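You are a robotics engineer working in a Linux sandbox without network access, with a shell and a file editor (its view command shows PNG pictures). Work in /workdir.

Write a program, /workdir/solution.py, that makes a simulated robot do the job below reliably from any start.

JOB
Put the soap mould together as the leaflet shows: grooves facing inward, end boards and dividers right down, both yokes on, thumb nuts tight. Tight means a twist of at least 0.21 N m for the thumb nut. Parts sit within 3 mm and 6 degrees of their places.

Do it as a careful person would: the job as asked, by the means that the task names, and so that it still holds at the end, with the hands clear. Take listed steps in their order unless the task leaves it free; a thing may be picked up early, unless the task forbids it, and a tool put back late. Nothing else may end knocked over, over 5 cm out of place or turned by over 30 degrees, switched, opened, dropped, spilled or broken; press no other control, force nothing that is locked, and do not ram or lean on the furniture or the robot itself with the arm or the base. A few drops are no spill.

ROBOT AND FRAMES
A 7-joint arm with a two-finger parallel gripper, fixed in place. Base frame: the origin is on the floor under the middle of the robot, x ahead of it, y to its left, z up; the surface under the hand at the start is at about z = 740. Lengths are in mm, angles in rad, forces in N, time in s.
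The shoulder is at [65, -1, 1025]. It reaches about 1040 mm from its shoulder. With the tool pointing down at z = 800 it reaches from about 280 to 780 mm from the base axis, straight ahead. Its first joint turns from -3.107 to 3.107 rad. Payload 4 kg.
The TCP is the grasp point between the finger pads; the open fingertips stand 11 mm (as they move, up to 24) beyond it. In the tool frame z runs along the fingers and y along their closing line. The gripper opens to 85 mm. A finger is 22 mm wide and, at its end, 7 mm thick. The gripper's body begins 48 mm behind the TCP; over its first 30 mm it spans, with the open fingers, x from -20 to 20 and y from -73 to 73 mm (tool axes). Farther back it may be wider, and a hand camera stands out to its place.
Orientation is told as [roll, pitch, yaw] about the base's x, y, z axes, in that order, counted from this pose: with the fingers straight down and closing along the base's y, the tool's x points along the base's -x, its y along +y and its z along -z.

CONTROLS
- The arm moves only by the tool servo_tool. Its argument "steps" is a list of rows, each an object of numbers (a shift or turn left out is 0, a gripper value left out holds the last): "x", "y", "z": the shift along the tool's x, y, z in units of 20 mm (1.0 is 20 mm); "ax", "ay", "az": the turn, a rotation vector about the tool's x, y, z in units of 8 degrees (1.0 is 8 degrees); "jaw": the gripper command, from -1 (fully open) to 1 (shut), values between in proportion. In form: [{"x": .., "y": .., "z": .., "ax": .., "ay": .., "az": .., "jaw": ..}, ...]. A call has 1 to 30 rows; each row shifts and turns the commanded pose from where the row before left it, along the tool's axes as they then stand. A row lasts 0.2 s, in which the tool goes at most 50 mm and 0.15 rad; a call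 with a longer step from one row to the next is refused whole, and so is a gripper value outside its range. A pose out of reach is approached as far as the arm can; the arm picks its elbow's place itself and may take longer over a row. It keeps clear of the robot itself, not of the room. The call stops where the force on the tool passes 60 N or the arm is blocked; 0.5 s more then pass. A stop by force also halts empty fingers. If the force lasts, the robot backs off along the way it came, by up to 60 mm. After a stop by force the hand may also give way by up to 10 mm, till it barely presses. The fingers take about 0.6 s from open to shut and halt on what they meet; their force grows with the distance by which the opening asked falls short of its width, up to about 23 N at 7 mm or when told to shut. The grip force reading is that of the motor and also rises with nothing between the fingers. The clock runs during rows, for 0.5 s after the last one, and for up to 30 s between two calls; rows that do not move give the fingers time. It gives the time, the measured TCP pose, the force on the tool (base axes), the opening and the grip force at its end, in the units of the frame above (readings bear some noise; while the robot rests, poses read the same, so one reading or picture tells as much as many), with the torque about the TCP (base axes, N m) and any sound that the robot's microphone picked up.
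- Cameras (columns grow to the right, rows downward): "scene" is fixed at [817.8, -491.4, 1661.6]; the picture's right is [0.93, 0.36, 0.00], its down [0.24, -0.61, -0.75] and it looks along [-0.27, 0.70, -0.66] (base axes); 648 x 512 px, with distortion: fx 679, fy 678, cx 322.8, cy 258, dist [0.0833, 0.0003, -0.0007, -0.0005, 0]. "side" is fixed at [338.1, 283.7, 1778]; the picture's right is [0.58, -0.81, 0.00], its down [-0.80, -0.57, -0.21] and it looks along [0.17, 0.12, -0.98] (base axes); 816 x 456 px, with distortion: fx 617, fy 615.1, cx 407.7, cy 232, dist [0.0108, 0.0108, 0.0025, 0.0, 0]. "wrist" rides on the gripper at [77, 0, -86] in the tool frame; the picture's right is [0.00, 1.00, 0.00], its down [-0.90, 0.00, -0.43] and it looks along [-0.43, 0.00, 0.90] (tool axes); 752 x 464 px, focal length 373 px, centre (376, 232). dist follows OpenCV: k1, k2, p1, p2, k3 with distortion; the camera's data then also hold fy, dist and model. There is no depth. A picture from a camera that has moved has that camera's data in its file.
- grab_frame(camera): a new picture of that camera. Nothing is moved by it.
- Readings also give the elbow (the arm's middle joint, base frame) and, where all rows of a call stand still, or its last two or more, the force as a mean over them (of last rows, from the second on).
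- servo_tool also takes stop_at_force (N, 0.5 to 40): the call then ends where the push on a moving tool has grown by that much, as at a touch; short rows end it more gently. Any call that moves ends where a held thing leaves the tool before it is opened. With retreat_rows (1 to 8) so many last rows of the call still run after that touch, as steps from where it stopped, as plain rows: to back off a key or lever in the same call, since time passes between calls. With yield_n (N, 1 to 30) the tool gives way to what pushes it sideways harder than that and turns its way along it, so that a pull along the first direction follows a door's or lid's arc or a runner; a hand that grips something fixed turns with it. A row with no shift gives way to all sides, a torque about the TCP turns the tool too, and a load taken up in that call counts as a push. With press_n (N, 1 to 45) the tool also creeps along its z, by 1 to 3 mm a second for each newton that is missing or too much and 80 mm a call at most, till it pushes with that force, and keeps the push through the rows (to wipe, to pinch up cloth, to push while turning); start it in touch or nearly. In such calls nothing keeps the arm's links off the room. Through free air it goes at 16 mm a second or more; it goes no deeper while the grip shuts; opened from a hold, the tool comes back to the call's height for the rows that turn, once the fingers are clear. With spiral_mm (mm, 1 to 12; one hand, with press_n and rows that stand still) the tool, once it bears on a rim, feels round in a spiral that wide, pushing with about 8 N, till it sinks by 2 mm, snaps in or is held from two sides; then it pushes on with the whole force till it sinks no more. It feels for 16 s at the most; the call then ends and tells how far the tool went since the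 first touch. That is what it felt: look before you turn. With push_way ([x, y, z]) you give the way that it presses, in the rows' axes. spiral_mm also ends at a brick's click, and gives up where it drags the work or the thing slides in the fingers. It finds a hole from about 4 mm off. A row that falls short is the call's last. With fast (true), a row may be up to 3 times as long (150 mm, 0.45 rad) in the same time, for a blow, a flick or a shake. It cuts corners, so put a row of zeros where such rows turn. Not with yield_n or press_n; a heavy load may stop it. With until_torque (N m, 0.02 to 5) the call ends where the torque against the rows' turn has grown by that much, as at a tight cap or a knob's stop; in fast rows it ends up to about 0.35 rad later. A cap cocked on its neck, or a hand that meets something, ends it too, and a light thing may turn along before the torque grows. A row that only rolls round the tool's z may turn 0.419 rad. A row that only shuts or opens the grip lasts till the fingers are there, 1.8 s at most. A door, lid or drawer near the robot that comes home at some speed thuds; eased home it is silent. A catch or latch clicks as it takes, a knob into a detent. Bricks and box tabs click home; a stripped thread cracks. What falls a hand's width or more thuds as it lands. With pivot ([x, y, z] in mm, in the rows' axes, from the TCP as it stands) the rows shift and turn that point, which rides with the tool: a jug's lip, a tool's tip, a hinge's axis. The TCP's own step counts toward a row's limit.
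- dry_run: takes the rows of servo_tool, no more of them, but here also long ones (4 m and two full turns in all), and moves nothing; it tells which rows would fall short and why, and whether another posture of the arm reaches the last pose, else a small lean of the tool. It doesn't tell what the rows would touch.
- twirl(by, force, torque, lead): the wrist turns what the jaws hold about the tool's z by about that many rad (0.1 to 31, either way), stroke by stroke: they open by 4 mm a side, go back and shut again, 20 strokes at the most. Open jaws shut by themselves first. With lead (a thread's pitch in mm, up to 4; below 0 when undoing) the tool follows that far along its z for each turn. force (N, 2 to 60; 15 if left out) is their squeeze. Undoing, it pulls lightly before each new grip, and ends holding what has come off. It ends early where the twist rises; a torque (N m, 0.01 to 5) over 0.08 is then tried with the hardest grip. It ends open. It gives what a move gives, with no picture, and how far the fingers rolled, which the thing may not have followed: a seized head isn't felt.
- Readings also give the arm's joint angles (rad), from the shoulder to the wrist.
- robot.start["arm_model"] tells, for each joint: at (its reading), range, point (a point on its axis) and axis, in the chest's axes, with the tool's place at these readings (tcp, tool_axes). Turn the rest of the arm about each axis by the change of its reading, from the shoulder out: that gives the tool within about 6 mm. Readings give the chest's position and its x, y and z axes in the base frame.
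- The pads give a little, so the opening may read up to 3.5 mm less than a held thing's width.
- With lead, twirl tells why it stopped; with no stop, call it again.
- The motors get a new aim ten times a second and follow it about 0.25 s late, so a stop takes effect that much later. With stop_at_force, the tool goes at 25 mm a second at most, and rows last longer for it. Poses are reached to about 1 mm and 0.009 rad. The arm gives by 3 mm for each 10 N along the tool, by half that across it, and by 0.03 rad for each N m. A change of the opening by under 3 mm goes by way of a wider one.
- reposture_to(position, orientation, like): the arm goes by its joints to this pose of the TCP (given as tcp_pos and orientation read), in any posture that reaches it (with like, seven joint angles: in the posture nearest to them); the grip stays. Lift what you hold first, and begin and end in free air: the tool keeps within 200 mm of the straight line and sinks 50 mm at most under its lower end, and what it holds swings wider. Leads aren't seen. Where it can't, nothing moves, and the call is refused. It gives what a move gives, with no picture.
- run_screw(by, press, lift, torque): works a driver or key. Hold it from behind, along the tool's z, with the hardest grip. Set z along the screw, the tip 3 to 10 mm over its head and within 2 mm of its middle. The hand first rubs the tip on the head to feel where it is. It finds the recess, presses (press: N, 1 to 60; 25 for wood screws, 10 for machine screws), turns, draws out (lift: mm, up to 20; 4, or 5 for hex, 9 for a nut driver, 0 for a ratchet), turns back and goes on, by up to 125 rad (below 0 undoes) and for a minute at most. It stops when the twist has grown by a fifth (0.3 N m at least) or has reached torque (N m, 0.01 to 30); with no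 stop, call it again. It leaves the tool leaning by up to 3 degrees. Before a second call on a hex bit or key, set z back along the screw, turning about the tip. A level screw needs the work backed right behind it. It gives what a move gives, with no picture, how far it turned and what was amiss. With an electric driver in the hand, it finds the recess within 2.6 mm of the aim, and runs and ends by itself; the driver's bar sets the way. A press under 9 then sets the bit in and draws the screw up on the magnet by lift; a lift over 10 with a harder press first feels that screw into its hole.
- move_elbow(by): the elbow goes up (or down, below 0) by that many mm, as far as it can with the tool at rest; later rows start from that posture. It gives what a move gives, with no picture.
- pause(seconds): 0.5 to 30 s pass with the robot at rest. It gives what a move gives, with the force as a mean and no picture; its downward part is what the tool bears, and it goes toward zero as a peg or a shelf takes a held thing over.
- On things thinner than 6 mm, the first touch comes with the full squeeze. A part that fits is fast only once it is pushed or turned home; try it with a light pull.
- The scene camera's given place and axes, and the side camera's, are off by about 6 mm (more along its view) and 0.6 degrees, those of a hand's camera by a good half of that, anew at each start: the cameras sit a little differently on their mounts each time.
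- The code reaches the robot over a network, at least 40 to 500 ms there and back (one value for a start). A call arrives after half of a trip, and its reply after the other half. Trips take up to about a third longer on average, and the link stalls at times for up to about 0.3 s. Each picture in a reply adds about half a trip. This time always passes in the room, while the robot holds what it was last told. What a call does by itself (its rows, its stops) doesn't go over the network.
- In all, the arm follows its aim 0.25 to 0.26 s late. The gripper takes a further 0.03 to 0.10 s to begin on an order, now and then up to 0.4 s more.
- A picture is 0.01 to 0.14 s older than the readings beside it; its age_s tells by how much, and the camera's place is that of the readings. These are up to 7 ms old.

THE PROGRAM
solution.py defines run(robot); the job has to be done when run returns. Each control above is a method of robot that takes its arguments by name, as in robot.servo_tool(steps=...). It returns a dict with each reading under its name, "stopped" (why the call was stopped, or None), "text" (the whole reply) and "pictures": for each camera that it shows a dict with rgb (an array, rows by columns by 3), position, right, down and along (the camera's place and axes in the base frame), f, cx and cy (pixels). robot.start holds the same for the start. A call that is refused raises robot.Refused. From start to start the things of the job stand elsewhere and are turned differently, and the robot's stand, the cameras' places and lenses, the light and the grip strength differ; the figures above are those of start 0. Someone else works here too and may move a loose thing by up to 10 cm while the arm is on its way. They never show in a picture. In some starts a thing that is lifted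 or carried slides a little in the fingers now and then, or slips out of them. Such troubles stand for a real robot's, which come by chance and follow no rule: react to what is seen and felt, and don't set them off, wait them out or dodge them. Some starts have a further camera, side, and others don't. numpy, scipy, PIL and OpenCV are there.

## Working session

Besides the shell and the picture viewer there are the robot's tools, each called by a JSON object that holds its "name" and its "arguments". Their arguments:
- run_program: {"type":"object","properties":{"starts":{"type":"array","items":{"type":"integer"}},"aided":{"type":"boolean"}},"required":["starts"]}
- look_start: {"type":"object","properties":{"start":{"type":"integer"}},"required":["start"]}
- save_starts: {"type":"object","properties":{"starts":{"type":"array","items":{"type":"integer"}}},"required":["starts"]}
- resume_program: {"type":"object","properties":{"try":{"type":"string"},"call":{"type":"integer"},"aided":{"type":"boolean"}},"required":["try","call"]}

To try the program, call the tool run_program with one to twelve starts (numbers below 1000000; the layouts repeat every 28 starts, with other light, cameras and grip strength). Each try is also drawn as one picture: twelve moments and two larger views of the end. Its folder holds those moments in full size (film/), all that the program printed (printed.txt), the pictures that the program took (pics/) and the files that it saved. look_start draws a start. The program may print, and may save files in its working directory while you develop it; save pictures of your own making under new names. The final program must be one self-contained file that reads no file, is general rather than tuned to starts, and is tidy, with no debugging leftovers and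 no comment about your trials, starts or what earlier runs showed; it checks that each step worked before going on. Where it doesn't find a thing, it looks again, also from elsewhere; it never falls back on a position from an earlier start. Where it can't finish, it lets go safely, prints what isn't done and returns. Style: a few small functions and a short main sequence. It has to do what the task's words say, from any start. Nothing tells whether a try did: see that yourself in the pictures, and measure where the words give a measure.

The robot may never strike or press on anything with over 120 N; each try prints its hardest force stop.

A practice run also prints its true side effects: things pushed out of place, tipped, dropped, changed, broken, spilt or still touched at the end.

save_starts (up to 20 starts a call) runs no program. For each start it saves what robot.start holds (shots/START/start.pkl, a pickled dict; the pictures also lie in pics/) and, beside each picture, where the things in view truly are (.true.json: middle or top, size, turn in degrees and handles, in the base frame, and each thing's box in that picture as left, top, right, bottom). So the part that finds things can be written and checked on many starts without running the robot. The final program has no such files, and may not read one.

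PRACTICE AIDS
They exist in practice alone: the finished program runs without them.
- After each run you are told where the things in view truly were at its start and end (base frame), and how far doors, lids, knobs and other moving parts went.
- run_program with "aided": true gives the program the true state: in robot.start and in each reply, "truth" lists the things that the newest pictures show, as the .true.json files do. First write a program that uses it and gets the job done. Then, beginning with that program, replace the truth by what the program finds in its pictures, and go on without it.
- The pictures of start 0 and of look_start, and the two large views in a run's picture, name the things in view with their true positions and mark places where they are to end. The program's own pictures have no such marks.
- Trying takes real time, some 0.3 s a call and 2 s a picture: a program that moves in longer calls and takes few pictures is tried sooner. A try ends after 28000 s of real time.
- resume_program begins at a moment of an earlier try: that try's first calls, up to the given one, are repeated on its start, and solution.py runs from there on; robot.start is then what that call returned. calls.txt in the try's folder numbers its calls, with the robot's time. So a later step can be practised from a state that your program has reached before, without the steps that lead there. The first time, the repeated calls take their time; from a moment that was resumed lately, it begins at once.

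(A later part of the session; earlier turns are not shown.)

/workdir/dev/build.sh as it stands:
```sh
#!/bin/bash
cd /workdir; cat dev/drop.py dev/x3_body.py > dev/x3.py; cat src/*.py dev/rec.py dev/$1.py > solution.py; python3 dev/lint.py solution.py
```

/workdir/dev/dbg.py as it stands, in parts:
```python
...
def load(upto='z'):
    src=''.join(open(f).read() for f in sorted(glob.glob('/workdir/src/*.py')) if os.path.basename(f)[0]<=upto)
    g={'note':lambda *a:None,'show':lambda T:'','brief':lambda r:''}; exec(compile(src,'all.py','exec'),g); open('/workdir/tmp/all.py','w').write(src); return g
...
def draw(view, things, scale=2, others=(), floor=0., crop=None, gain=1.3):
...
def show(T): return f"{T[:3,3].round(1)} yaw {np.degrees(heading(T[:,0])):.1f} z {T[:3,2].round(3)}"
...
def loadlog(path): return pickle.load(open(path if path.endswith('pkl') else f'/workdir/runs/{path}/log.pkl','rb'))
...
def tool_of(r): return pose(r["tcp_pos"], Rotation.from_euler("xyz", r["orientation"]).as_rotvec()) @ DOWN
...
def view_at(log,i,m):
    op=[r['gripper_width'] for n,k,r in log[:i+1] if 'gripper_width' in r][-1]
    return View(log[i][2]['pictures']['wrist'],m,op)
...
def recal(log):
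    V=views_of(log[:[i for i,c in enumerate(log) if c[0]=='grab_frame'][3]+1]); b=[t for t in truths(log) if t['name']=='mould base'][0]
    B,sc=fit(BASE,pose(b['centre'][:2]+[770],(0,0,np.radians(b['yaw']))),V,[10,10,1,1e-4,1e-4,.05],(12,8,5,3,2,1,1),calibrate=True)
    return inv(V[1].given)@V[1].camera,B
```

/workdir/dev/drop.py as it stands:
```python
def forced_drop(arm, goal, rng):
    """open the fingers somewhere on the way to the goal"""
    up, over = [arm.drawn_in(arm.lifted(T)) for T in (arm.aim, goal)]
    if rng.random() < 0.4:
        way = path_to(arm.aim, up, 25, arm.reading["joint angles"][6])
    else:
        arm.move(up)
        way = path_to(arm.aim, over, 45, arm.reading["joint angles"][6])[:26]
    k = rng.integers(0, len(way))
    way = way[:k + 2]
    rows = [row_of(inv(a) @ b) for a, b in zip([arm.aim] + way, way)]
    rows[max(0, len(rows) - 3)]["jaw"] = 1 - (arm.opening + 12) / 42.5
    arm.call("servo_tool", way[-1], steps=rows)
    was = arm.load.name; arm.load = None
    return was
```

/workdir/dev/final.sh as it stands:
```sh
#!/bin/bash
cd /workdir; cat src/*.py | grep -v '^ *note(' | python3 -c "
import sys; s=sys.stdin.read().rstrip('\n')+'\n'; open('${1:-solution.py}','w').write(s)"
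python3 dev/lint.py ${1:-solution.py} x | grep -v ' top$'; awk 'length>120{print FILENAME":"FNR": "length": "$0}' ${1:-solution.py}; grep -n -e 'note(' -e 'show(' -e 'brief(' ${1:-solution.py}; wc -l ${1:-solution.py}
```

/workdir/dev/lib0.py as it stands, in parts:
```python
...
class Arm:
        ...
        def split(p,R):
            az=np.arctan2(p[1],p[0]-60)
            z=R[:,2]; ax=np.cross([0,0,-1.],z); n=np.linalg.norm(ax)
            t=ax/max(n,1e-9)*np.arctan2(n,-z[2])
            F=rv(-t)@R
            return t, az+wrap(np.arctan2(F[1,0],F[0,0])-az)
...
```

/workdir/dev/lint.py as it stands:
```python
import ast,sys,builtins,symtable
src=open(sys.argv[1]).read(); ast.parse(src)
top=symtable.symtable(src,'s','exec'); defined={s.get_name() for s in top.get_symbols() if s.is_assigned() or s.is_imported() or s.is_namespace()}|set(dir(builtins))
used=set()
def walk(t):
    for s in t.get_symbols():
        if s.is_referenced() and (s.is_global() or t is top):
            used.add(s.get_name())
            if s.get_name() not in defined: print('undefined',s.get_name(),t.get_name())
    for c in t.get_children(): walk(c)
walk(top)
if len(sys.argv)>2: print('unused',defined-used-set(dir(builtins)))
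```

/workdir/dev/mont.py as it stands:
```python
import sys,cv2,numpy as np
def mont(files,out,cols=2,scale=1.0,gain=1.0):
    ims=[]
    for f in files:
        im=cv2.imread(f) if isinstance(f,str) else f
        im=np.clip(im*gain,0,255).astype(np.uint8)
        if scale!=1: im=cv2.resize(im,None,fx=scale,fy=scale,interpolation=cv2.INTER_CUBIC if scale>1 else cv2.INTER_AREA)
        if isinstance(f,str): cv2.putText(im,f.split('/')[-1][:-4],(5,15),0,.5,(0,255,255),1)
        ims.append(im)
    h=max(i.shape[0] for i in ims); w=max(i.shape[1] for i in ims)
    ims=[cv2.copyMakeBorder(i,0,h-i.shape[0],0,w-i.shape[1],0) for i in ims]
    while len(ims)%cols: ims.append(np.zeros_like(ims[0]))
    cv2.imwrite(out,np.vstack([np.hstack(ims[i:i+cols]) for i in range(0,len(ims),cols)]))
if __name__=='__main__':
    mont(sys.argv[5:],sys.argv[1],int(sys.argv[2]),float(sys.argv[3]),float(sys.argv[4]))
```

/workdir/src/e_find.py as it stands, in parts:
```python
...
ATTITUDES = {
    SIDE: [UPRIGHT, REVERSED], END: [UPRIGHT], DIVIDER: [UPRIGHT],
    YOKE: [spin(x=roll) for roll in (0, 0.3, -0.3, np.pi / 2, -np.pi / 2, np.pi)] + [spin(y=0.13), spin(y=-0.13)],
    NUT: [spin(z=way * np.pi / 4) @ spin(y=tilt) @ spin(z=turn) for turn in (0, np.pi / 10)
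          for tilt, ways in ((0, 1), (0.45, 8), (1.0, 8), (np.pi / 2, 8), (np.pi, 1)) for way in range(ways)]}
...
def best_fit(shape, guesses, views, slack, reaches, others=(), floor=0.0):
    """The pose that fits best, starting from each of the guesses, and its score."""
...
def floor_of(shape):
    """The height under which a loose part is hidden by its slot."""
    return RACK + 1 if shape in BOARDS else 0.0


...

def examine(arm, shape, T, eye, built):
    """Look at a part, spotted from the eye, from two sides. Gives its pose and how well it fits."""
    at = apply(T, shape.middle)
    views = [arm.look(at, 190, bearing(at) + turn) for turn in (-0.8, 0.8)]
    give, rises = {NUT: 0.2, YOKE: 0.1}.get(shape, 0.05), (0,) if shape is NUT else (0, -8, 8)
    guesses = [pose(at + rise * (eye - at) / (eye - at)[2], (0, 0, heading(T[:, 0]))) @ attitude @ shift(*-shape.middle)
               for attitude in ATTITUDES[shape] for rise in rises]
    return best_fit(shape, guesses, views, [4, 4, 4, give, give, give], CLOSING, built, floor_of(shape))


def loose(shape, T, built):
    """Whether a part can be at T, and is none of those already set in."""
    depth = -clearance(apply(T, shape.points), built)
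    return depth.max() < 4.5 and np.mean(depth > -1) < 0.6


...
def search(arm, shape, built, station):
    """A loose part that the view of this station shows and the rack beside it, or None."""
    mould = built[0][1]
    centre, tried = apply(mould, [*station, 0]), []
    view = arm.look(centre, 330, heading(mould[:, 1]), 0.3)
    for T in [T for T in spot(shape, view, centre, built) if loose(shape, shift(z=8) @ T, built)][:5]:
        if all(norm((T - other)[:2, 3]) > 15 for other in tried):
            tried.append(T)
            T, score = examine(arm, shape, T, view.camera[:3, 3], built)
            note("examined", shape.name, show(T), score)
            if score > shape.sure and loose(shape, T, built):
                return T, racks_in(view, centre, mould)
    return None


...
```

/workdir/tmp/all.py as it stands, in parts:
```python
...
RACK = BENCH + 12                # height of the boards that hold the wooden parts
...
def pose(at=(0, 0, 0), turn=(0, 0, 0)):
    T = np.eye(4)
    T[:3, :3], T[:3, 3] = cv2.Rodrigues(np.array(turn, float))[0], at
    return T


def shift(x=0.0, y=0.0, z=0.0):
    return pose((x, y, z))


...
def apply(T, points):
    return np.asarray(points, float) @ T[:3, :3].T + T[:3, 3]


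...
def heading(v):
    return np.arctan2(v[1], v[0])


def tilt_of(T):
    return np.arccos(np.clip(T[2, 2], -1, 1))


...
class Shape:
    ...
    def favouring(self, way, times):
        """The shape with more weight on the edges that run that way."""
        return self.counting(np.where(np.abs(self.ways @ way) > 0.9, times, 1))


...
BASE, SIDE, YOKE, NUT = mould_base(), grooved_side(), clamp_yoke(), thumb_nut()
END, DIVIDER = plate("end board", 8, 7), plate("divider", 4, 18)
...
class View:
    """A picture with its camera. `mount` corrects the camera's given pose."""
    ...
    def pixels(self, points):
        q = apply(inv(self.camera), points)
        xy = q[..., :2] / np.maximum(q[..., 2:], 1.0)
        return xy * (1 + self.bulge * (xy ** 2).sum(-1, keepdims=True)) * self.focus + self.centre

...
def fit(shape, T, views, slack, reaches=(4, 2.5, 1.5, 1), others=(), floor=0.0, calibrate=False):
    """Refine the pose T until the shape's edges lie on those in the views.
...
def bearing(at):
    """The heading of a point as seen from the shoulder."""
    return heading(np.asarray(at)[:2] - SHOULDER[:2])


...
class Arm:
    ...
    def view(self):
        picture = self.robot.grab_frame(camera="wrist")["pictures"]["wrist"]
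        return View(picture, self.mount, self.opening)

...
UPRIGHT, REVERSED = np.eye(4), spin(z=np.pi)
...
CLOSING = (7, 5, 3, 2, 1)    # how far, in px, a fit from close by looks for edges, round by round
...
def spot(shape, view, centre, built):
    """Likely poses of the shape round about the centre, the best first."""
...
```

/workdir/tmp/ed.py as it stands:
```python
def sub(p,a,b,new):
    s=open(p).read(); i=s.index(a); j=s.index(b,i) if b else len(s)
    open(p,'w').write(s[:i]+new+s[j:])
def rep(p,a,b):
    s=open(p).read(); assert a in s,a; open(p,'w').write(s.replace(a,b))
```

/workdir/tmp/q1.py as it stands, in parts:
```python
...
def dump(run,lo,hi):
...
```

```bash
cd /workdir; cat tmp/d4.out | cut -c1-130 | tail -n 20; grep -n -e '^spot div' -e 'examined div' -e '^rack' -e strays runs/029_start106/notes.txt | tail -n 44 | cut -c1-170; grep hold runs/029_start100/notes.txt | head -3
```

```text
5 grooved side 0.77 tilt 0 0 47.5 0.1 12.0 12 [ 0.   -0.   -3.35] -1.0 -1.0 [ -0. -36.  47.] yaw 0.0 z [-0. -0.  1.]
6 end board 0.72 tilt 1 0 14.5 0.3 67.0 12 [  0.   -16.85 -19.33] -0.79 -0.78 [  -0.  -160.    23.3] yaw 90.0 z [-0. -0.  1.]
7 end board 0.73 tilt 90 90 18.2 4.0 55.0 12 [  1.87  19.49 -27.5 ] -0.99 -0.98 [  26.6 -166.8  -27.7] yaw 75.7 z [ 0.97 -0.25  0.
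8 divider 0.85 tilt 92 90 20.1 3.4 67.0 12 [  0.    18.49 -30.28] -0.93 -0.92 [  23.  -145.   -29.7] yaw 123.2 z [ 0.84  0.55 -0. 
9 divider 0.78 tilt 0 0 16.4 0.0 4.0 12 [-0.    0.   -1.45] -1.0 -1.0 [21.5  0.  55. ] yaw -90.0 z [-0.  0.  1.]
10 end board 0.77 tilt 93 93 20.6 0.7 8.0 7 [-23.41   0.    -4.76] -0.54 -0.7 [   0.  -160.    24.6] yaw -180.0 z [-0. -0.  1.]
11 end board 0.79 tilt 90 90 17.3 11.8 55.0 12 [ 10.47 -18.68 -27.5 ] -1.0 -0.78 [  -2.7 -132.6    3.1] yaw -177.4 z [-0.1   0.99 
12 divider 0.81 tilt 0 0 28.0 0.1 4.0 12 [-6.44  0.   -2.76] -0.92 -0.92 [21.5  0.  55. ] yaw 90.0 z [0. 0. 1.]
13 divider 0.92 tilt 90 90 21.2 0.2 67.0 12 [ -0.    18.22 -20.61] -0.7 -0.72 [   0.  -160.    24.6] yaw -90.0 z [0. 0. 1.]
14 end board 0.86 tilt 0 0 21.9 0.4 8.0 7 [ 3.9  -0.   12.24] -0.98 -0.98 [64.1  0.  55. ] yaw 90.0 z [-0.  0.  1.]
15 end board 0.82 tilt 43 43 24.3 0.1 8.0 12 [ 3.3 -0.   9.3] -0.85 -0.98 [64.1  0.  55. ] yaw 90.0 z [0. 0. 1.]
16 divider 0.9 tilt 104 105 17.2 4.3 67.0 12 [  0.    18.76 -32.12] -0.94 -0.83 [ -26.2 -151.5  -29.4] yaw -107.9 z [-0.95  0.31  
0 1 2.0 55.0 12 [ -1.87  23.49 -27.5 ] -0.98 -0.73 [ -0.  -61.5  11.1] yaw 180.0 z [-0.    0.74  0.67]
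0 -1 2.1 55.0 12 [ -1.87 -23.49 -27.5 ] -0.98 -0.73 [ -0.  -61.5  11.1] yaw 0.0 z [-0.    0.74  0.67]
1 1 2.1 55.0 12 [  1.87  23.49 -27.5 ] -0.98 -0.73 [ -0.  -61.5  11.1] yaw 180.0 z [-0.    0.74  0.67]
1 -1 1.6 55.0 12 [  1.87 -23.49 -27.5 ] -0.98 -0.73 [ -0.  -61.5  11.1] yaw 0.0 z [-0.    0.74  0.67]
2 1 1.2 55.0 12 [  1.87  23.49 -27.5 ] -0.98 -0.73 [  0.  -61.5  11.1] yaw 180.0 z [0.   0.74 0.67]
2 -1 0.9 55.0 12 [  1.87 -23.49 -27.5 ] -0.98 -0.73 [  0.  -61.5  11.1] yaw 0.0 z [0.   0.74 0.67]
3 1 1.9 55.0 12 [  1.87  23.49 -27.5 ] -0.98 -0.73 [  0.  -61.5  11.1] yaw 180.0 z [0.   0.74 0.67]
3 -1 3.2 55.0 12 [  1.87 -23.49 -27.5 ] -0.98 -0.73 [  0.  -61.5  11.1] yaw 0.0 z [0.   0.74 0.67]
5:rack [('[ 652.6 -202.7  752. ] yaw -129.6 z [0. 0. 1.]', np.float64(0.40694620089686456))]
14:rack [('[ 651.1 -202.6  752. ] yaw -130.2 z [0. 0. 1.]', np.float64(0.5410641442646883))]
23:rack [('[ 233.6 -625.1  752. ] yaw -135.1 z [0. 0. 1.]', np.float64(0.48532236281584346))]
32:rack [('[ 234.1 -626.4  752. ] yaw -134.2 z [ 0. -0.  1.]', np.float64(0.4717787317330016))]
39:spot divider [0.84, 0.74, 0.33, 0.29, 0.19]
40:examined divider [ 237.2 -700.1  787.4] yaw 45.3 z [ 0.03 -0.01  1.  ] 0.6047424588061852
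41:examined divider [ 198.9 -661.1  798.6] yaw 45.2 z [0.   0.01 1.  ] 0.6858426929297281
42:rack [('[ 233.6 -625.6  752. ] yaw -135.3 z [0. 0. 1.]', np.float64(0.5757675970723822))]
49:spot divider [0.82, 0.41, 0.33, 0.32, 0.31]
50:examined divider [ 237.5 -699.8  786.9] yaw 45.4 z [ 0.02 -0.    1.  ] 0.5670303968577926
51:examined divider [ 204.5 -650.7  807. ] yaw 46.7 z [ 0.04 -0.03  1.  ] 0.17507664732332862
52:spot divider [0.36, 0.36, 0.35, 0.35, 0.35]
53:spot divider [0.65, 0.63, 0.62, 0.61, 0.58]
54:examined divider [ 113.3 -647.4  805. ] yaw 135.0 z [0.03 0.01 1.  ] 0.1346391645221792
55:examined divider [ 137.1 -671.1  790.4] yaw 135.0 z [0.01 0.03 1.  ] 0.3033396988066464
56:examined divider [ 152.9 -686.2  804.8] yaw 135.0 z [0.02 0.03 1.  ] 0.3034323161998534
57:examined divider [ 177.6 -662.1  791.8] yaw 45.7 z [-0.   -0.01  1.  ] 0.023939280879993828
58:spot divider [0.74, 0.68, 0.16, 0.11, 0.1]
59:examined divider [ 513.  -421.6  790.2] yaw 45.3 z [ 0.03 -0.01  1.  ] 0.20879996528606143
60:examined divider [ 407.5 -524.2  782.8] yaw 43.9 z [0.01 0.01 1.  ] 0.1460094484641978
61:spot divider [0.19, 0.16, 0.16, 0.15, 0.11]
62:spot divider [0.53, 0.45, 0.4, 0.37, 0.32]
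63:examined divider [ 496.8 -160.   794.8] yaw 53.1 z [ 0.06 -0.03  1.  ] 0.19200288661862025
64:spot divider [0.29, 0.25, 0.17, 0.15, 0.14]
65:spot divider [0.4, 0.35, 0.24, 0.21, 0.21]
66:strays divider 229 [('[ 264.7 -632.5  761.7] yaw -47.2 z [-0.72 -0.69  0.05]', 0.53), ('[ 266.4 -633.6  743.3] yaw -44.0 z [-0.7  -0.71 -0.04]', 0.53), ('[ 264.  -633.
67:strays divider 235 [('[ 262.5 -676.9  774.6] yaw 91.3 z [0.7  0.71 0.02]', 0.55), ('[ 204.8 -696.3  760.5] yaw 135.5 z [-0.7  -0.71  0.01]', 0.57), ('[ 204.8 -696.4  7
68:strays divider 241 [('[ 103.3 -326.3  865.3] yaw -102.0 z [ 0.14  0.8  -0.59]', 0.72), ('[ 282.1 -553.8  891.9] yaw 141.0 z [-0.51 -0.    0.86]', 0.58), ('[ 269.8 -486
69:strays divider 247 [('[  72.5 -275.   796.2] yaw 44.2 z [ 0.09 -0.12  0.99]', 0.49), ('[  76.  -279.4  804.8] yaw -135.7 z [ 0.1  -0.12  0.99]', 0.47), ('[  76.  -279.
70:strays divider 253 [('[ 248.  -575.5  819.2] yaw 144.2 z [-0.39 -0.68  0.62]', 0.66), ('[ 242.8 -571.7  820.1] yaw 131.7 z [-0.59 -0.49  0.64]', 0.52), ('[ 157.  -681.
71:strays divider 259 [('[ 303.9 -596.2  746.4] yaw -45.0 z [ 0.71  0.71 -0.  ]', 0.48), ('[ 274.4 -625.5  746.6] yaw 134.7 z [-0.71 -0.7   0.  ]', 0.46), ('[ 305.2 -596.
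72:strays divider 265 [('[ 360.5 -565.5  859.9] yaw 45.3 z [0.38 0.4  0.83]', 0.58), ('[ 330.2 -554.   776.2] yaw 51.9 z [ 0.73 -0.68  0.06]', 0.49), ('[ 436.6 -464.4  80
73:strays divider 271 [('[ 273.9 -624.4  747. ] yaw 135.0 z [-0.71 -0.71 -0.  ]', 0.48), ('[ 274.2 -624.5  761.6] yaw -44.4 z [-0.7  -0.71  0.02]', 0.45), ('[ 274.2 -624.
74:strays divider 277 [('[ 250.  -198.2  904.8] yaw 90.1 z [-0.08 -0.41  0.91]', 0.48), ('[ 169.4 -259.   845.5] yaw 60.9 z [ 0.95 -0.2   0.25]', 0.38), ('[ 140.6 -251.  
75:strays divider 283 [('[ 461.2 -211.   794.4] yaw -9.6 z [-0.59 -0.8   0.07]', 0.53), ('[ 487.1 -170.4  801.1] yaw 52.3 z [-0.19 -0.3   0.93]', 0.49), ('[397.8 -96.7 86
76:strays divider 289 [('[ 490.  -165.9  809.1] yaw 52.6 z [-0.13 -0.21  0.97]', 0.46), ('[ 489.7 -166.3  811. ] yaw 52.6 z [-0.13 -0.21  0.97]', 0.46), ('[ 490.9 -178.9 
77:strays divider 295 [('[ 706.5 -180.8  749.1] yaw 139.8 z [ 0.65  0.76 -0.  ]', 0.54), ('[ 712.7 -173.6  748.9] yaw 139.7 z [ 0.65  0.76 -0.01]', 0.54), ('[ 651.  -246.
78:strays divider 301 [('[ 671.3 -174.9  788.6] yaw -46.4 z [ 0.65  0.76 -0.02]', 0.51), ('[635.6 -68.7 750.3] yaw 49.9 z [-0.77  0.64 -0.02]', 0.43), ('[ 673.6 -175.5  7
79:strays divider 307 [('[ 654.6 -244.8  751.6] yaw -40.2 z [ 0.65  0.76 -0.  ]', 0.45), ('[ 643.9 -258.   750. ] yaw -39.3 z [-0.64 -0.77 -0.03]', 0.45), ('[ 643.9 -257.
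  hold [ 0.28  0.03 -0.02] [ 0.01  0.01 -0.25] 0.7
  hold [-0.26  0.32 -0.31] [-0.01  0.   -0.19] 0.71
  hold [-0.72  0.21  0.79] [-0.  0. -0.] 0.65
```

```bash
cd /workdir; cat > tmp/b2.py <<'E'
import sys; sys.path.insert(0,'dev')
from dbg import *
log=loadlog('029_start106'); m,B=recal(log)
idx=[i for i,(n,k,r) in enumerate(log) if n=='grab_frame' and 130<i<205]
for i in idx: print(i,tool_of([r for n,k,r in log[:i] if 'tcp_pos' in r][-1])[:3,3],end='; ')
E
python3 tmp/b2.py; grep plan runs/029_start106/notes.txt | awk '{print $NF}'
```

```text
132 [ 353.6 -468.9  917.9]; 134 [ 160.7 -559.4  993. ]; 136 [ 241.1 -680.4  866.1]; 138 [ 227.1 -684.8  866.2]; 140 [ 205.3 -652.4  866.6]; 142 [ 189.6 -656.   866.6]; 145 [ 199.7 -661.3  852.9]; 157 [ 425.8 -412.9  899.9]; 167 [ 426.1 -400.6  918.6]; 169 [ 413.5 -411.3  917. ]; 171 [ 161.5 -560.8  994.8]; 173 [ 241.1 -680.3  865.4]; 175 [ 226.5 -684.8  866.2]; 177 [ 207.6 -639.   866.5]; 179 [ 191.1 -643.6  867. ]; 181 [ 162.1 -447.   995.1]; 183 [  47.6 -588.8  993.7]; 186 [ 121.8 -642.1  865.9]; 188 [ 105.  -642.5  865.9]; 190 [ 144.5 -664.3  865.7]; 192 [ 127.4 -666.5  866. ]; 194 [ 159.9 -679.5  866.1]; 196 [ 142.4 -682.4  865.5]; 198 [ 182.4 -651.9  866.6]; 200 [ 166.2 -655.4  866.3]; 202 [ 414.8 -432.8  995.3]; 204 [ 509.4 -413.4  866.9]; 15
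45
79
108
143
```

```bash
cd /workdir; cat > tmp/b2.py <<'E'
import sys; sys.path.insert(0,'dev')
from dbg import *
log=loadlog('029_start106'); m,B=recal(log)
views=[view_at(log,i,m) for i in (173,175)]; sv=view_at(log,171,m)
true=pose((238,-700,799),(0,0,np.radians(45))); bad=pose((237.5,-699.8,786.9),(0,0,np.radians(45.4)))
print([show(T) for T in spot(DIVIDER,sv,apply(B,[270,-50,0]) if B[:2,1]@B[:2,3]>0 else apply(B@REVERSED,[270,-50,0]),[])][:2])
for dz in (-16,-12,-8,-4,0,4,8):
    T,s=fit(DIVIDER,shift(z=dz)@true,views,[4,4,4,.05,.05,.05],CLOSING,(),RACK+1); T2,s2=fit(DIVIDER,shift(z=dz)@true,views,[4,4,4,.05,.05,.05],(3,2,1),(),RACK+1); print(dz,show(T),round(s,2),'|',show(T2),round(s2,2))
ims=[draw(v,[(DIVIDER,T)],3,floor=RACK+1,crop=(520,480)) for T in (true,bad) for v in views]
raw=[cv2.getRectSubPix(cv2.resize(np.clip(v.rgb[...,::-1]*1.3,0,255).astype(np.uint8),None,fx=3,fy=3),(520,480),tuple(float(x) for x in v.pixels(apply(true,DIVIDER.middle))*3)) for v in views]
cv2.imwrite('tmp/m.png',np.vstack([np.hstack([raw[0],ims[0],ims[2]]),np.hstack([raw[1],ims[1],ims[3]])]))
E
python3 tmp/b2.py
```

```text
['[ 238.4 -701.   795.8] yaw 44.8 z [-0.    0.02  1.  ]', '[ 380.6 -419.7  798.4] yaw 45.1 z [-0.01  0.01  1.  ]']
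-16 [ 237.4 -699.9  786.8] yaw 45.4 z [0.03 0.   1.  ] 0.6 | [ 237.5 -699.8  786.8] yaw 45.4 z [ 0.03 -0.    1.  ] 0.59
-12 [ 237.4 -699.9  786.9] yaw 45.4 z [0.03 0.   1.  ] 0.6 | [ 237.4 -699.9  786.9] yaw 45.4 z [0.03 0.   1.  ] 0.6
-8 [ 237.4 -699.8  786.9] yaw 45.4 z [0.03 0.   1.  ] 0.6 | [ 237.4 -699.9  786.9] yaw 45.4 z [0.03 0.   1.  ] 0.6
-4 [ 237.5 -700.4  798.6] yaw 45.3 z [ 0.03 -0.01  1.  ] 0.69 | [ 237.5 -700.4  798.7] yaw 45.2 z [ 0.03 -0.01  1.  ] 0.69
0 [ 237.5 -700.4  798.7] yaw 45.3 z [ 0.03 -0.01  1.  ] 0.69 | [ 237.5 -700.4  798.7] yaw 45.3 z [ 0.03 -0.01  1.  ] 0.69
4 [ 237.5 -700.4  798.7] yaw 45.3 z [ 0.03 -0.01  1.  ] 0.69 | [ 237.5 -700.4  798.7] yaw 45.2 z [ 0.02 -0.02  1.  ] 0.69
8 [ 237.8 -700.6  809.6] yaw 45.4 z [ 0.03 -0.01  1.  ] 0.52 | [ 237.9 -700.5  809.5] yaw 45.4 z [ 0.03 -0.01  1.  ] 0.52
```

View /workdir/tmp/m.png

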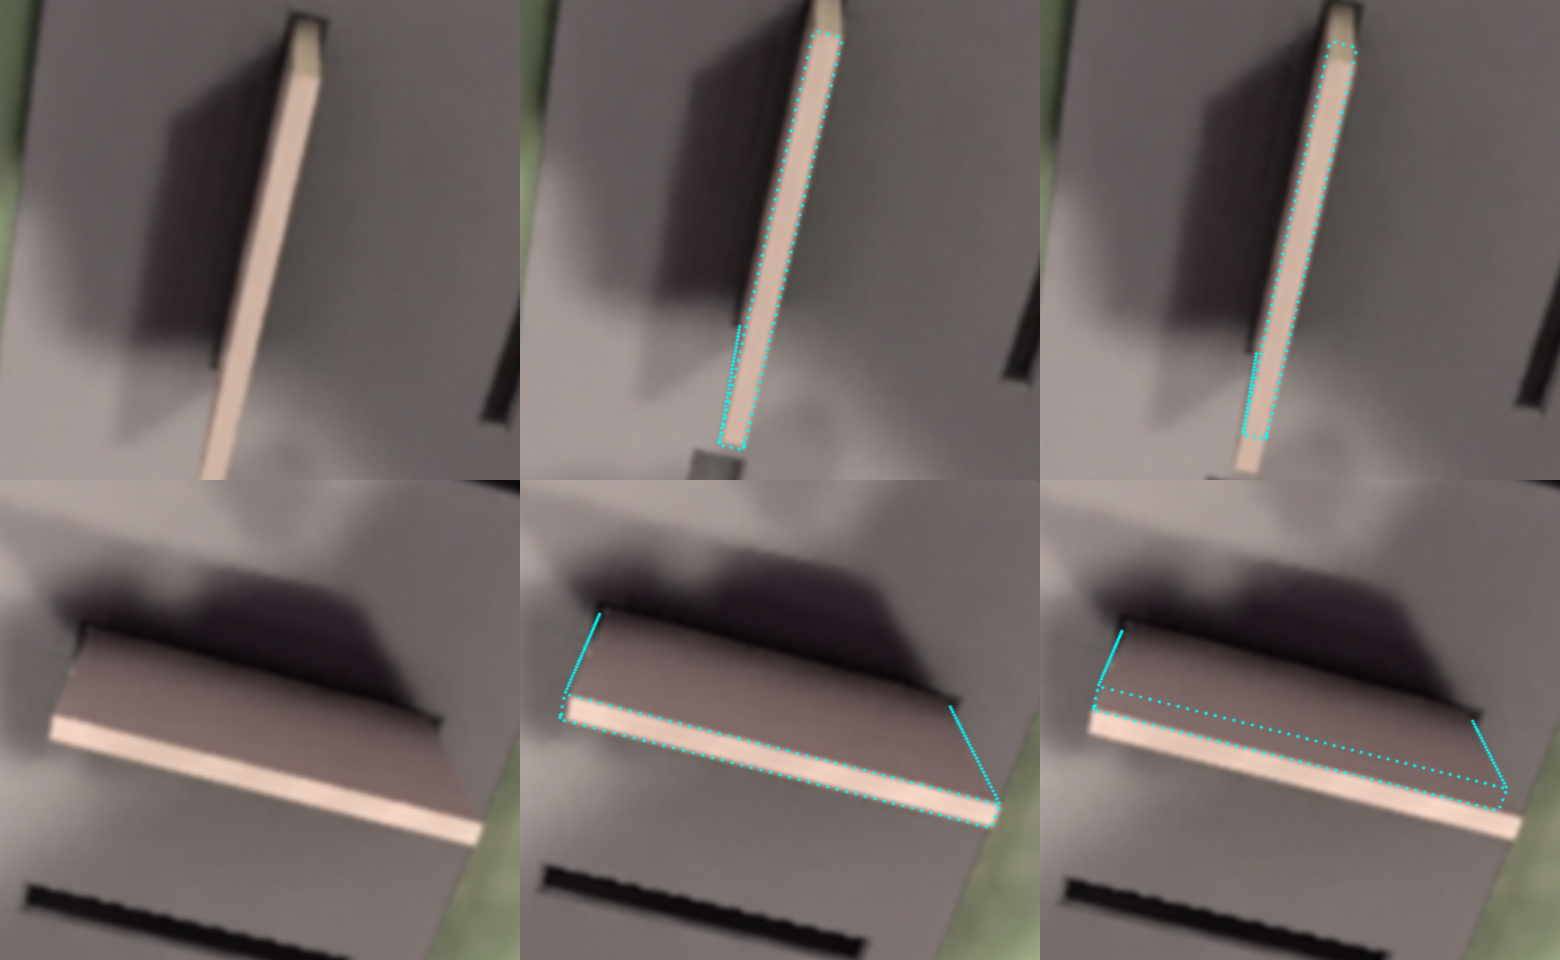

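```bash
cd /workdir; cat > tmp/e1.py <<'E'
# scores of examined candidates, true or false
import pickle,glob,os,re,numpy as np
from numpy.linalg import norm
R={}
for d in sorted(glob.glob('runs/0*')):
    if int(d[5:8])<15 or not os.path.exists(d+'/log.pkl'): continue
    log=pickle.load(open(d+'/log.pkl','rb'))
    tru={(t['name'],tuple(t['centre']),t['foot_top_z'][1]) for n,k,r in log for t in r.get('truth',[])}
    for l in open(d+'/notes.txt'):
        m=re.match(r'examined (.*?) \[(.*?)\] yaw.*\] ([\d.]+)',l)
        if not m: continue
        p=np.array(m[2].split(),float); s=float(m[3])
        e=min([(norm(p[:2]-c[:2]),p[2]-top) for n,c,top in tru if n==m[1]])
        kind='true' if e[0]<5 and abs(e[1])<4 else 'near' if e[0]<12 else 'false'
        R.setdefault((m[1],kind),[]).append((round(s,2),d[5:]))
for k in sorted(R):
    v=sorted(R[k]); print(k,len(v),'median',v[len(v)//2][0],v[:4] if k[1]=='true' else v[-4:])
E
python3 tmp/e1.py
```

```text
Traceback (most recent call last):
  File "/workdir/tmp/e1.py", line 9, in <module>
    for l in open(d+'/notes.txt'):
             ~~~~^^^^^^^^^^^^^^^^
FileNotFoundError: [Errno 2] No such file or directory: 'runs/016_start0/notes.txt'
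```

```bash
cd /workdir; sed -i "s#not os.path.exists(d+'/log.pkl')#not os.path.exists(d+'/log.pkl') or not os.path.exists(d+'/notes.txt')#" tmp/e1.py; python3 tmp/e1.py
```

```text
Traceback (most recent call last):
  File "/workdir/tmp/e1.py", line 8, in <module>
    tru={(t['name'],tuple(t['centre']),t['foot_top_z'][1]) for n,k,r in log for t in r.get('truth',[])}
                                       ~^^^^^^^^^^^^^^
KeyError: 'foot_top_z'
```

```bash
cd /workdir; sed -i "s#for t in r.get('truth',\[\])}#for t in r.get('truth',[]) if 'foot_top_z' in t}#" tmp/e1.py; python3 tmp/e1.py
```

```text
('clamp yoke', 'false') 12 median 0.24 [(0.52, '015_start23'), (0.58, '015_start23'), (0.61, '015_start23'), (0.63, '015_start23')]
('clamp yoke', 'near') 53 median 0.8 [(0.85, '027_start22'), (0.85, '027_start26'), (0.86, '019_start6'), (0.86, '024_start5')]
('clamp yoke', 'true') 11 median 0.8 [(0.77, '015_start25'), (0.78, '025_start10'), (0.79, '021_start10'), (0.79, '028_start102')]
('divider', 'false') 7 median 0.19 [(0.19, '029_start106'), (0.21, '029_start106'), (0.3, '029_start106'), (0.3, '029_start106')]
('divider', 'near') 37 median 0.68 [(0.75, '028_start103'), (0.77, '025_start18'), (0.78, '019_start6'), (0.79, '020_start38')]
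('divider', 'true') 38 median 0.71 [(0.6, '024_start16'), (0.6, '027_start22'), (0.64, '015_start9'), (0.65, '028_start101')]
('end board', 'false') 14 median 0.29 [(0.41, '023_start5'), (0.52, '023_start5'), (0.56, '023_start5'), (0.56, '024_start5')]
('end board', 'near') 40 median 0.75 [(0.8, '028_start102'), (0.82, '020_start41'), (0.82, '021_start10'), (0.82, '025_start15')]
('end board', 'true') 34 median 0.75 [(0.66, '020_start30'), (0.69, '024_start14'), (0.69, '029_start105'), (0.71, '023_start14')]
('grooved side', 'false') 18 median 0.16 [(0.23, '028_start100'), (0.24, '019_start5'), (0.25, '023_start14'), (0.26, '028_start100')]
('grooved side', 'near') 50 median 0.77 [(0.82, '015_start0'), (0.82, '015_start23'), (0.82, '015_start9'), (0.82, '025_start10')]
('grooved side', 'true') 44 median 0.78 [(0.73, '022_start16'), (0.73, '029_start104'), (0.73, '029_start104'), (0.74, '020_start33')]
('thumb nut', 'near') 41 median 0.69 [(0.74, '015_start23'), (0.75, '017_start28'), (0.76, '015_start0'), (0.77, '015_start25')]
('thumb nut', 'true') 24 median 0.69 [(0.66, '026_start10'), (0.67, '019_start2'), (0.67, '023_start14'), (0.67, '029_start104')]
```

```bash
cd /workdir; cat > tmp/e2.py <<'E'
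# dataset of close looks at loose parts: (shape, station picture, two close pictures, truth)
import sys; sys.path.insert(0,'dev')
from dbg import *
import re
out=[]
for d in sorted(glob.glob('runs/0*')):
    if int(d[5:8])<19 or not os.path.exists(d+'/log.pkl') or not os.path.exists(d+'/notes.txt'): continue
    if d[5:8] in('022','023','026'): continue
    log=loadlog(d+'/log.pkl'); m,B=recal(log)
    if B[:2,1]@B[:2,3]<0: B=B@REVERSED
    lines=open(d+'/notes.txt').read().split('\n'); G=[i for i,c in enumerate(log) if c[0]=='grab_frame']
    for j,l in enumerate(lines):
        if l.startswith('  plan') and lines[j-1].startswith('rack') and lines[j-2].startswith('examined') and lines[j-3].startswith('spot'):
            mm=re.match(r'examined (.*?) \[(.*?)\] yaw.*\] ([\d.]+)',lines[j-2]); n=int(l.split()[-1]); ids=[i for i in G if i<n][-3:]
            if mm[1] not in ('end board','divider'): continue
            p=np.array(mm[2].split(),float); t=min([t for t in log[ids[2]][2]['truth'] if t['name']==mm[1]],key=lambda t:norm(t['centre'][:2]-p[:2]))
            out.append(dict(run=d[5:],name=mm[1],m=m,B=B,pics=[log[i][2]['pictures']['wrist'] for i in ids],t=t,old=(p,float(mm[3]))))
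pickle.dump(out,open('tmp/close.pkl','wb')); print(len(out))
for o in out:
    e=o['old'][0]-np.r_[o['t']['centre'][:2],799]
    if abs(e[2])>2.5 or norm(e[:2])>2 or o['old'][1]<0.65: print(o['run'],o['name'],e,round(o['old'][1],2))
E
timeout 570 python3 tmp/e2.py
```

```text
92
019_start4 divider [ 0.7 -0.2  2.6] 0.72
019_start6 end board [-0.1 -0.1 -2.7] 0.78
021_start13 divider [-0.1 -0.8  0.7] 0.64
024_start14 divider [0.7 0.3 1.9] 0.65
024_start14 divider [ 1.  -0.1  2.5] 0.61
024_start14 divider [0.8 0.1 9.4] 0.7
024_start16 divider [-0.1  0.8 -2.3] 0.6
025_start14 divider [0.7 0.4 1.8] 0.61
025_start14 divider [0.8 0.2 1.7] 0.6
025_start14 divider [0.5 0.8 9.2] 0.72
027_start22 divider [0.8 0.3 0. ] 0.6
027_start26 end board [-1.   0.5 -3.5] 0.79
027_start26 end board [-1.3  0.8 -3.6] 0.79
027_start26 divider [-0.4 -0.4 -4.1] 0.75
027_start26 divider [-1.5  0.3 -3.7] 0.68
028_start101 divider [-0.4 -0.4  0. ] 0.65
```

```bash
cd /workdir; cat > tmp/e3.py <<'E'
import sys; sys.path.insert(0,'dev')
from dbg import *
D=pickle.load(open('tmp/close.pkl','rb')); SH={'divider':DIVIDER,'end board':END}
log=loadlog('029_start106'); m,B=recal(log)
D.append(dict(run='106',name='divider',m=m,B=B,pics=[log[i][2]['pictures']['wrist'] for i in (171,173,175)],t=dict(centre=[238,-700,771],yaw=45),old=(np.array([237.5,-699.8,786.9]),.57))); del log
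if __name__=='__main__':
  for o in D:
    if o['name']!='divider': continue
    e=o['old'][0]-np.r_[o['t']['centre'][:2],799]
    if not(abs(e[2])>3 or o['old'][1]<0.65): continue
    sh=SH[o['name']]; views=[View(p,o['m'],85) for p in o['pics'][1:]]; true=pose(o['t']['centre'][:2]+[799],(0,0,np.radians(o['t']['yaw'])))
    print(o['run'],e,round(o['old'][1],2))
    for s in (sh,sh.favouring(np.array([0,1,0]),6),sh.favouring(np.array([0,1,0]),12)):
        r={}
        for dz in (-12,-8,-4,0,4,8,12):
            T,sc=fit(s,shift(z=dz)@true,views,[4,4,4,.05,.05,.05],CLOSING,(),RACK+1); r[round(T[2,3]-799)]=round(float(sc),2)
        print('    ',r)
E
timeout 570 python3 tmp/e3.py
```

```text
021_start13 [-0.1 -0.8  0.7] 0.64
     {-22: 0.57, 0: 0.66, 1: 0.62, 2: 0.6}
     {-10: 0.48, -1: 0.75, 8: 0.43}
     {-1: 0.77, 11: 0.47}
024_start14 [0.7 0.3 1.9] 0.65
     {-13: 0.58, 2: 0.65, 13: 0.49}
     {-13: 0.5, 2: 0.63, 9: 0.5}
     {-13: 0.37, 2: 0.63, 9: 0.5}
024_start14 [ 1.  -0.1  2.5] 0.61
     {-11: 0.56, 2: 0.65, 3: 0.64, 9: 0.45, 13: 0.44}
     {-11: 0.43, 1: 0.67, 2: 0.66, 10: 0.39}
     {-11: 0.3, 1: 0.68, 4: 0.48}
024_start14 [0.8 0.1 9.4] 0.7
     {-9: 0.52, 0: 0.63, 9: 0.7}
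     {0: 0.47, 9: 0.7}
     {0: 0.43, 5: 0.48, 9: 0.68}
024_start16 [-0.1  0.8 -2.3] 0.6
     {-17: 0.49, -2: 0.6, 10: 0.35, 11: 0.34}
     {-17: 0.43, -2: 0.62, -1: 0.61, 10: 0.3, 9: 0.31}
     {-17: 0.4, -1: 0.59, 10: 0.28}
025_start14 [0.7 0.4 1.8] 0.61
     {-13: 0.53, 2: 0.64, 13: 0.47}
     {-13: 0.47, 2: 0.63, 8: 0.45}
     {-13: 0.41, 1: 0.64, 2: 0.62, 9: 0.47}
025_start14 [0.8 0.2 1.7] 0.6
     {-12: 0.47, 2: 0.6, 7: 0.38, 12: 0.38}
     {-12: 0.38, 1: 0.64, 8: 0.34}
     {-12: 0.31, -11: 0.37, 1: 0.67, 2: 0.51}
025_start14 [0.5 0.8 9.2] 0.72
     {-7: 0.54, 0: 0.65, 9: 0.72}
     {0: 0.49, 9: 0.68}
     {0: 0.37, 3: 0.42, 9: 0.67}
027_start22 [0.8 0.3 0. ] 0.6
     {-12: 0.56, 0: 0.6, 11: 0.36}
     {-12: 0.43, 0: 0.61, 4: 0.45, 11: 0.37}
     {-12: 0.38, 0: 0.55, 4: 0.47}
027_start26 [-0.4 -0.4 -4.1] 0.75
     {-3: 0.77, 8: 0.6, 12: 0.6}
     {-3: 0.72, -2: 0.72, -1: 0.74, 13: 0.49}
     {-2: 0.7, -1: 0.75, 0: 0.73, 3: 0.66, 14: 0.47}
027_start26 [-1.5  0.3 -3.7] 0.68
     {-6: 0.37, -8: 0.43, -3: 0.69, 8: 0.57}
     {-7: 0.3, -2: 0.59, 8: 0.51}
     {-6: 0.22, -2: 0.54, 4: 0.48, 7: 0.44}
028_start101 [-0.4 -0.4  0. ] 0.65
     {0: 0.64}
     {0: 0.75}
     {0: 0.79}
106 [ -0.5   0.2 -12.1] 0.57
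     {-12: 0.6, 0: 0.69, 11: 0.52}
     {-12: 0.49, 0: 0.66, 10: 0.42, 11: 0.44}
     {-12: 0.42, 0: 0.65, 2: 0.44, 10: 0.38}
```

```bash
cd /workdir; cat > tmp/e4.py <<'E'
import sys; sys.path.insert(0,'tmp')
from e3 import *
R={}
for o in D:
    sh=SH[o['name']]; V=[View(p,o['m'],85) for p in o['pics']]; top=o['t'].get('foot_top_z',[0,799])[1]; true=pose(o['t']['centre'][:2]+[top],(0,0,np.radians(o['t']['yaw'])))
    if sh is END and len(R.get((sh.name,2),[]))>14: continue
    for views in (V[1:],V):
        r=[]
        for dz in (-12,0,12):
            T,sc=fit(sh,shift(z=dz)@true,views,[4,4,4,.05,.05,.05],CLOSING,(),RACK+1); r.append((abs(T[2,3]-top)<4.5,sc,(T-true)[:3,3]))
        good=max([x for x in r if x[0]],key=lambda x:x[1]); bad=max([x[1] for x in r if not x[0]]+[0])
        R.setdefault((sh.name,len(views)),[]).append(np.r_[good[1],bad,good[1]-bad,good[2]])
for k,v in R.items(): v=np.array(v); print(k,len(v),'true low',np.sort(v[:,0])[:5],'wrong high',np.sort(v[:,1])[-3:],'gap',np.sort(v[:,2])[:4],'err',v[:,3:].std(0))
E
timeout 570 python3 tmp/e4.py; grep -h -B1 "examined end.*0.5[0-9]*$" runs/02[34]_start5/notes.txt | cut -c1-120
```

```text
('end board', 2) 15 true low [0.69 0.7  0.71 0.72 0.74] wrong high [0.49 0.58 0.65] gap [0.12 0.21 0.27 0.69] err [0.44 0.39 1.25]
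('end board', 3) 15 true low [0.71 0.72 0.73 0.73 0.73] wrong high [0.   0.47 0.49] gap [0.26 0.28 0.71 0.72] err [0.35 0.36 0.63]
('divider', 2) 47 true low [0.6  0.6  0.62 0.63 0.63] wrong high [0.63 0.65 0.66] gap [0.05 0.06 0.06 0.07] err [0.58 0.36 1.41]
('divider', 3) 47 true low [0.61 0.65 0.65 0.65 0.66] wrong high [0.63 0.64 0.64] gap [0.06 0.08 0.08 0.09] err [0.52 0.37 0.91]
spot end board [0.63, 0.37, 0.34, 0.32, 0.29]
examined end board [ 236.4 -698.9  809.8] yaw 45.6 z [ 0.03 -0.03  1.  ] 0.5239582667510262
--
examined end board [ 188.9 -671.2  793.6] yaw 45.4 z [ 0.04 -0.01  1.  ] 0.21530973203275194
examined end board [ 197.  -660.1  798.2] yaw 45.4 z [ 0.03 -0.04  1.  ] 0.563562261028188
--
examined end board [ 609.  -264.3  806.7] yaw 45.5 z [ 0.07 -0.06  1.  ] 0.4102842964977297
examined end board [ 329.2 -606.5  794.7] yaw 44.4 z [ 0.04 -0.03  1.  ] 0.13070136524035958
--
spot end board [0.75, 0.7, 0.43, 0.34, 0.31]
examined end board [ 269.4 -590.3  797.9] yaw 45.3 z [-0.  0.  1.] 0.7806393596075326
--
spot end board [0.45, 0.41, 0.29, 0.28, 0.28]
examined end board [ 259.7 -594.2  794.4] yaw 45.2 z [ 0.05 -0.07  1.  ] 0.18509060876015201
--
examined end board [ 172.5 -601.4  786.3] yaw 123.8 z [ 0. -0.  1.] 0.13942656827262895
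examined end board [ 197.3 -659.7  798.8] yaw 45.5 z [ 0.03 -0.04  1.  ] 0.5607609469095958
```

```bash
cd /workdir; python3 - <<'E'
import sys; sys.path.insert(0,'tmp')
from ed import *
sub('src/e_find.py','def examine(','def loose','''def examine(arm, shape, T, view, built):
    """Look at a part, spotted in the view, from two sides. Gives its pose and how well it fits."""
    at, eye = apply(T, shape.middle), view.camera[:3, 3]
    views = [view] + [arm.look(at, 190, bearing(at) + turn) for turn in (-0.8, 0.8)]
    give, rises = {NUT: 0.2, YOKE: 0.1}.get(shape, 0.05), (0,) if shape is NUT else (0, -8, 8)
    guesses = [pose(at + rise * (eye - at) / (eye - at)[2], (0, 0, heading(T[:, 0]))) @ attitude @ shift(*-shape.middle)
               for attitude in ATTITUDES[shape] for rise in rises]
    for _ in range(2):
        T, score = best_fit(shape, guesses, views, [4, 4, 4, give, give, give], CLOSING, built, floor_of(shape))
        guesses = [shift(z=up) @ T for up in (-12, -6, 0, 6, 12)]    # one edge may pass for the next
    return T, score


''')
rep('src/e_find.py','''    centre, tried = apply(mould, [*station, 0]), []
''','''    centre, tried = apply(mould, [*station, 0]), []
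    least = shape.sure - 0.05 if shape is DIVIDER else shape.sure    # standing, a divider shows little of itself
''')
rep('src/e_find.py','examine(arm, shape, T, view.camera[:3, 3], built)','examine(arm, shape, T, view, built)')
rep('src/e_find.py','if score > shape.sure and loose(shape, T, built):','if score > least and loose(shape, T, built):')
E
cat > tmp/e5.py <<'E'
# replay spot + examine on logged pictures for all shapes
import sys; sys.path.insert(0,'dev')
from dbg import *
import re
SH={s.name:s for s in (SIDE,END,DIVIDER,YOKE,NUT)}
class A:
    def __init__(s,vs): s.vs=list(vs)
    def look(s,*a): return s.vs.pop(0)
for d in sys.argv[1:]:
    d='runs/'+d; log=loadlog(d+'/log.pkl'); m,B=recal(log)
    if B[:2,1]@B[:2,3]<0: B=B@REVERSED
    lines=open(d+'/notes.txt').read().split('\n'); G=[i for i,c in enumerate(log) if c[0]=='grab_frame']; print(d)
    for j,l in enumerate(lines):
        if l.startswith('  plan') and lines[j-1].startswith('rack') and lines[j-2].startswith('examined') and not lines[j-3].startswith('examined'):
            mm=re.match(r'examined (.*?) \[(.*?)\] yaw.*z \[(.*)\] ([\d.]+)',lines[j-2]); n=int(l.split()[-1]); ids=[i for i in G if i<n][-3:]
            sh=SH[mm[1]]
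            if sh not in (YOKE,NUT): continue
            p=np.array(mm[2].split(),float); V=[view_at(log,i,m) for i in ids]
            T0=min(spot(sh,V[0],p,[(BASE,B)]),key=lambda T:norm(T[:2,3]-p[:2])); T,s=examine(A(V[1:]),sh,T0,V[0],[(BASE,B)])
            t=min([t for t in log[ids[2]][2]['truth'] if t['name']==mm[1]],key=lambda t:norm(t['centre'][:2]-p[:2]))
            print('  ',sh.name[-4:],'old',round(float(mm[4]),2),round(p[2]-T[2,3],1),round(np.degrees(np.arccos(min(1,float(mm[3].split()[2]))))),'new',round(s,2),apply(T,sh.middle)-t['centre'],round(np.degrees(tilt_of(T))),'true tilt',t['tilt'],flush=True)
E
timeout 580 python3 tmp/e5.py 028_start101 028_start103 029_start104 029_start105 019_start2 019_start4 020_start33 027_start26
```

```text
runs/028_start101
   yoke old 0.8 0.4 0 new 0.83 [-0.33 -0.05  0.32] 5 true tilt 5
   yoke old 0.82 0.1 8 new 0.75 [-0.03  0.03  0.64] 7 true tilt 8
    nut old 0.68 0.2 0 new 0.64 [-0.17  1.37  1.58] 8 true tilt 0
    nut old 0.7 0.1 0 new 0.73 [0.09 0.52 0.76] 1 true tilt 0
runs/028_start103
   yoke old 0.8 -0.1 0 new 0.79 [-0.39 -0.57 -0.44] 2 true tilt 0
   yoke old 0.82 0.0 8 new 0.82 [-0.13 -0.39 -0.84] 7 true tilt 7
    nut old 0.69 0.2 0 new 0.68 [-0.68 -0.41 -0.69] 2 true tilt 0
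    nut old 0.7 -0.1 0 new 0.71 [-0.13  0.1  -0.23] 5 true tilt 0
runs/029_start104
   yoke old 0.75 0.0 8 new 0.74 [1.28 0.39 1.25] 8 true tilt 7
   yoke old 0.81 -0.1 8 new 0.78 [0.53 0.54 0.29] 8 true tilt 7
    nut old 0.71 0.2 0 new 0.7 [ 0.59 -0.21  1.14] 1 true tilt 0
    nut old 0.67 -0.4 0 new 0.73 [0.56 0.3  1.43] 2 true tilt 0
runs/029_start105
   yoke old 0.76 0.0 8 new 0.8 [ 0.02 -0.52  0.46] 8 true tilt 7
   yoke old 0.82 0.0 8 new 0.8 [ 0.13 -0.25  0.65] 8 true tilt 9
    nut old 0.69 0.3 0 new 0.69 [-0.3  -0.52  1.03] 2 true tilt 0
    nut old 0.72 -0.1 18 new 0.71 [-0.09 -0.51  1.05] 19 true tilt 22
runs/019_start2
   yoke old 0.81 0.1 0 new 0.78 [-0.77 -0.25  0.35] 1 true tilt 0
   yoke old 0.75 0.0 180 new 0.79 [-0.13 -0.47  0.25] 180 true tilt 180
   yoke old 0.82 -0.2 0 new 0.83 [-0.55 -0.56  0.03] 2 true tilt 0
   yoke old 0.81 0.0 8 new 0.85 [ 0.07 -0.48 -0.22] 8 true tilt 8
    nut old 0.69 0.3 0 new 0.68 [-0.51  0.02  0.35] 1 true tilt 0
    nut old 0.67 -0.0 0 new 0.72 [-0.39 -0.49  0.05] 1 true tilt 0
runs/019_start4
   yoke old 0.81 -0.1 8 new 0.82 [ 0.92 -0.72  0.92] 6 true tilt 6
   yoke old 0.82 0.5 8 new 0.75 [ 0.8  -0.49  0.7 ] 8 true tilt 7
    nut old 0.72 0.2 18 new 0.71 [ 0.39 -0.58  1.32] 18 true tilt 21
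    nut old 0.69 -0.0 0 new 0.69 [ 0.4  -0.44  1.84] 1 true tilt 0
    nut old 0.72 -0.0 20 new 0.7 [ 0.2  -0.05  2.04] 20 true tilt 22
runs/020_start33
runs/027_start26
   yoke old 0.8 -2.0 0 new 0.67 [-0.88 -1.2   0.86] 2 true tilt 0
   yoke old 0.85 -1.8 8 new 0.81 [-0.39 -0.53  1.18] 8 true tilt 8
   yoke old 0.74 -1.9 180 new 0.72 [-0.77  0.16  0.88] 180 true tilt 180
    nut old 0.72 -2.3 0 new 0.67 [-1.03 -0.3   1.06] 0 true tilt 0
Still running in the background as job /tmp/bash_jobs.1000/68e52a60248f (pid 7857).
```

```bash
cd /workdir; head -5 tmp/d4.out | cut -c1-60; bash dev/final.sh tmp/final.py; bash dev/build.sh full
```

```text
0 end board 0.7 tilt 1 0 20.5 0.1 8.0 12 [-0.    0.    9.63]
1 end board 0.82 tilt 96 95 18.6 3.8 55.0 12 [ -0.92  18.7  
2 divider 0.65 tilt 1 0 22.0 0.1 4.0 12 [-0.    0.   -1.45] 
3 divider 0.63 tilt 2 0 29.7 0.2 4.0 12 [ 0.   -0.   -1.45] 
4 grooved side 0.75 tilt 0 0 33.4 0.1 12.0 12 [ 0.   -0.   -
unused {'run'}
1232 tmp/final.py
undefined self top
undefined T top
undefined axis top
undefined heights top
```

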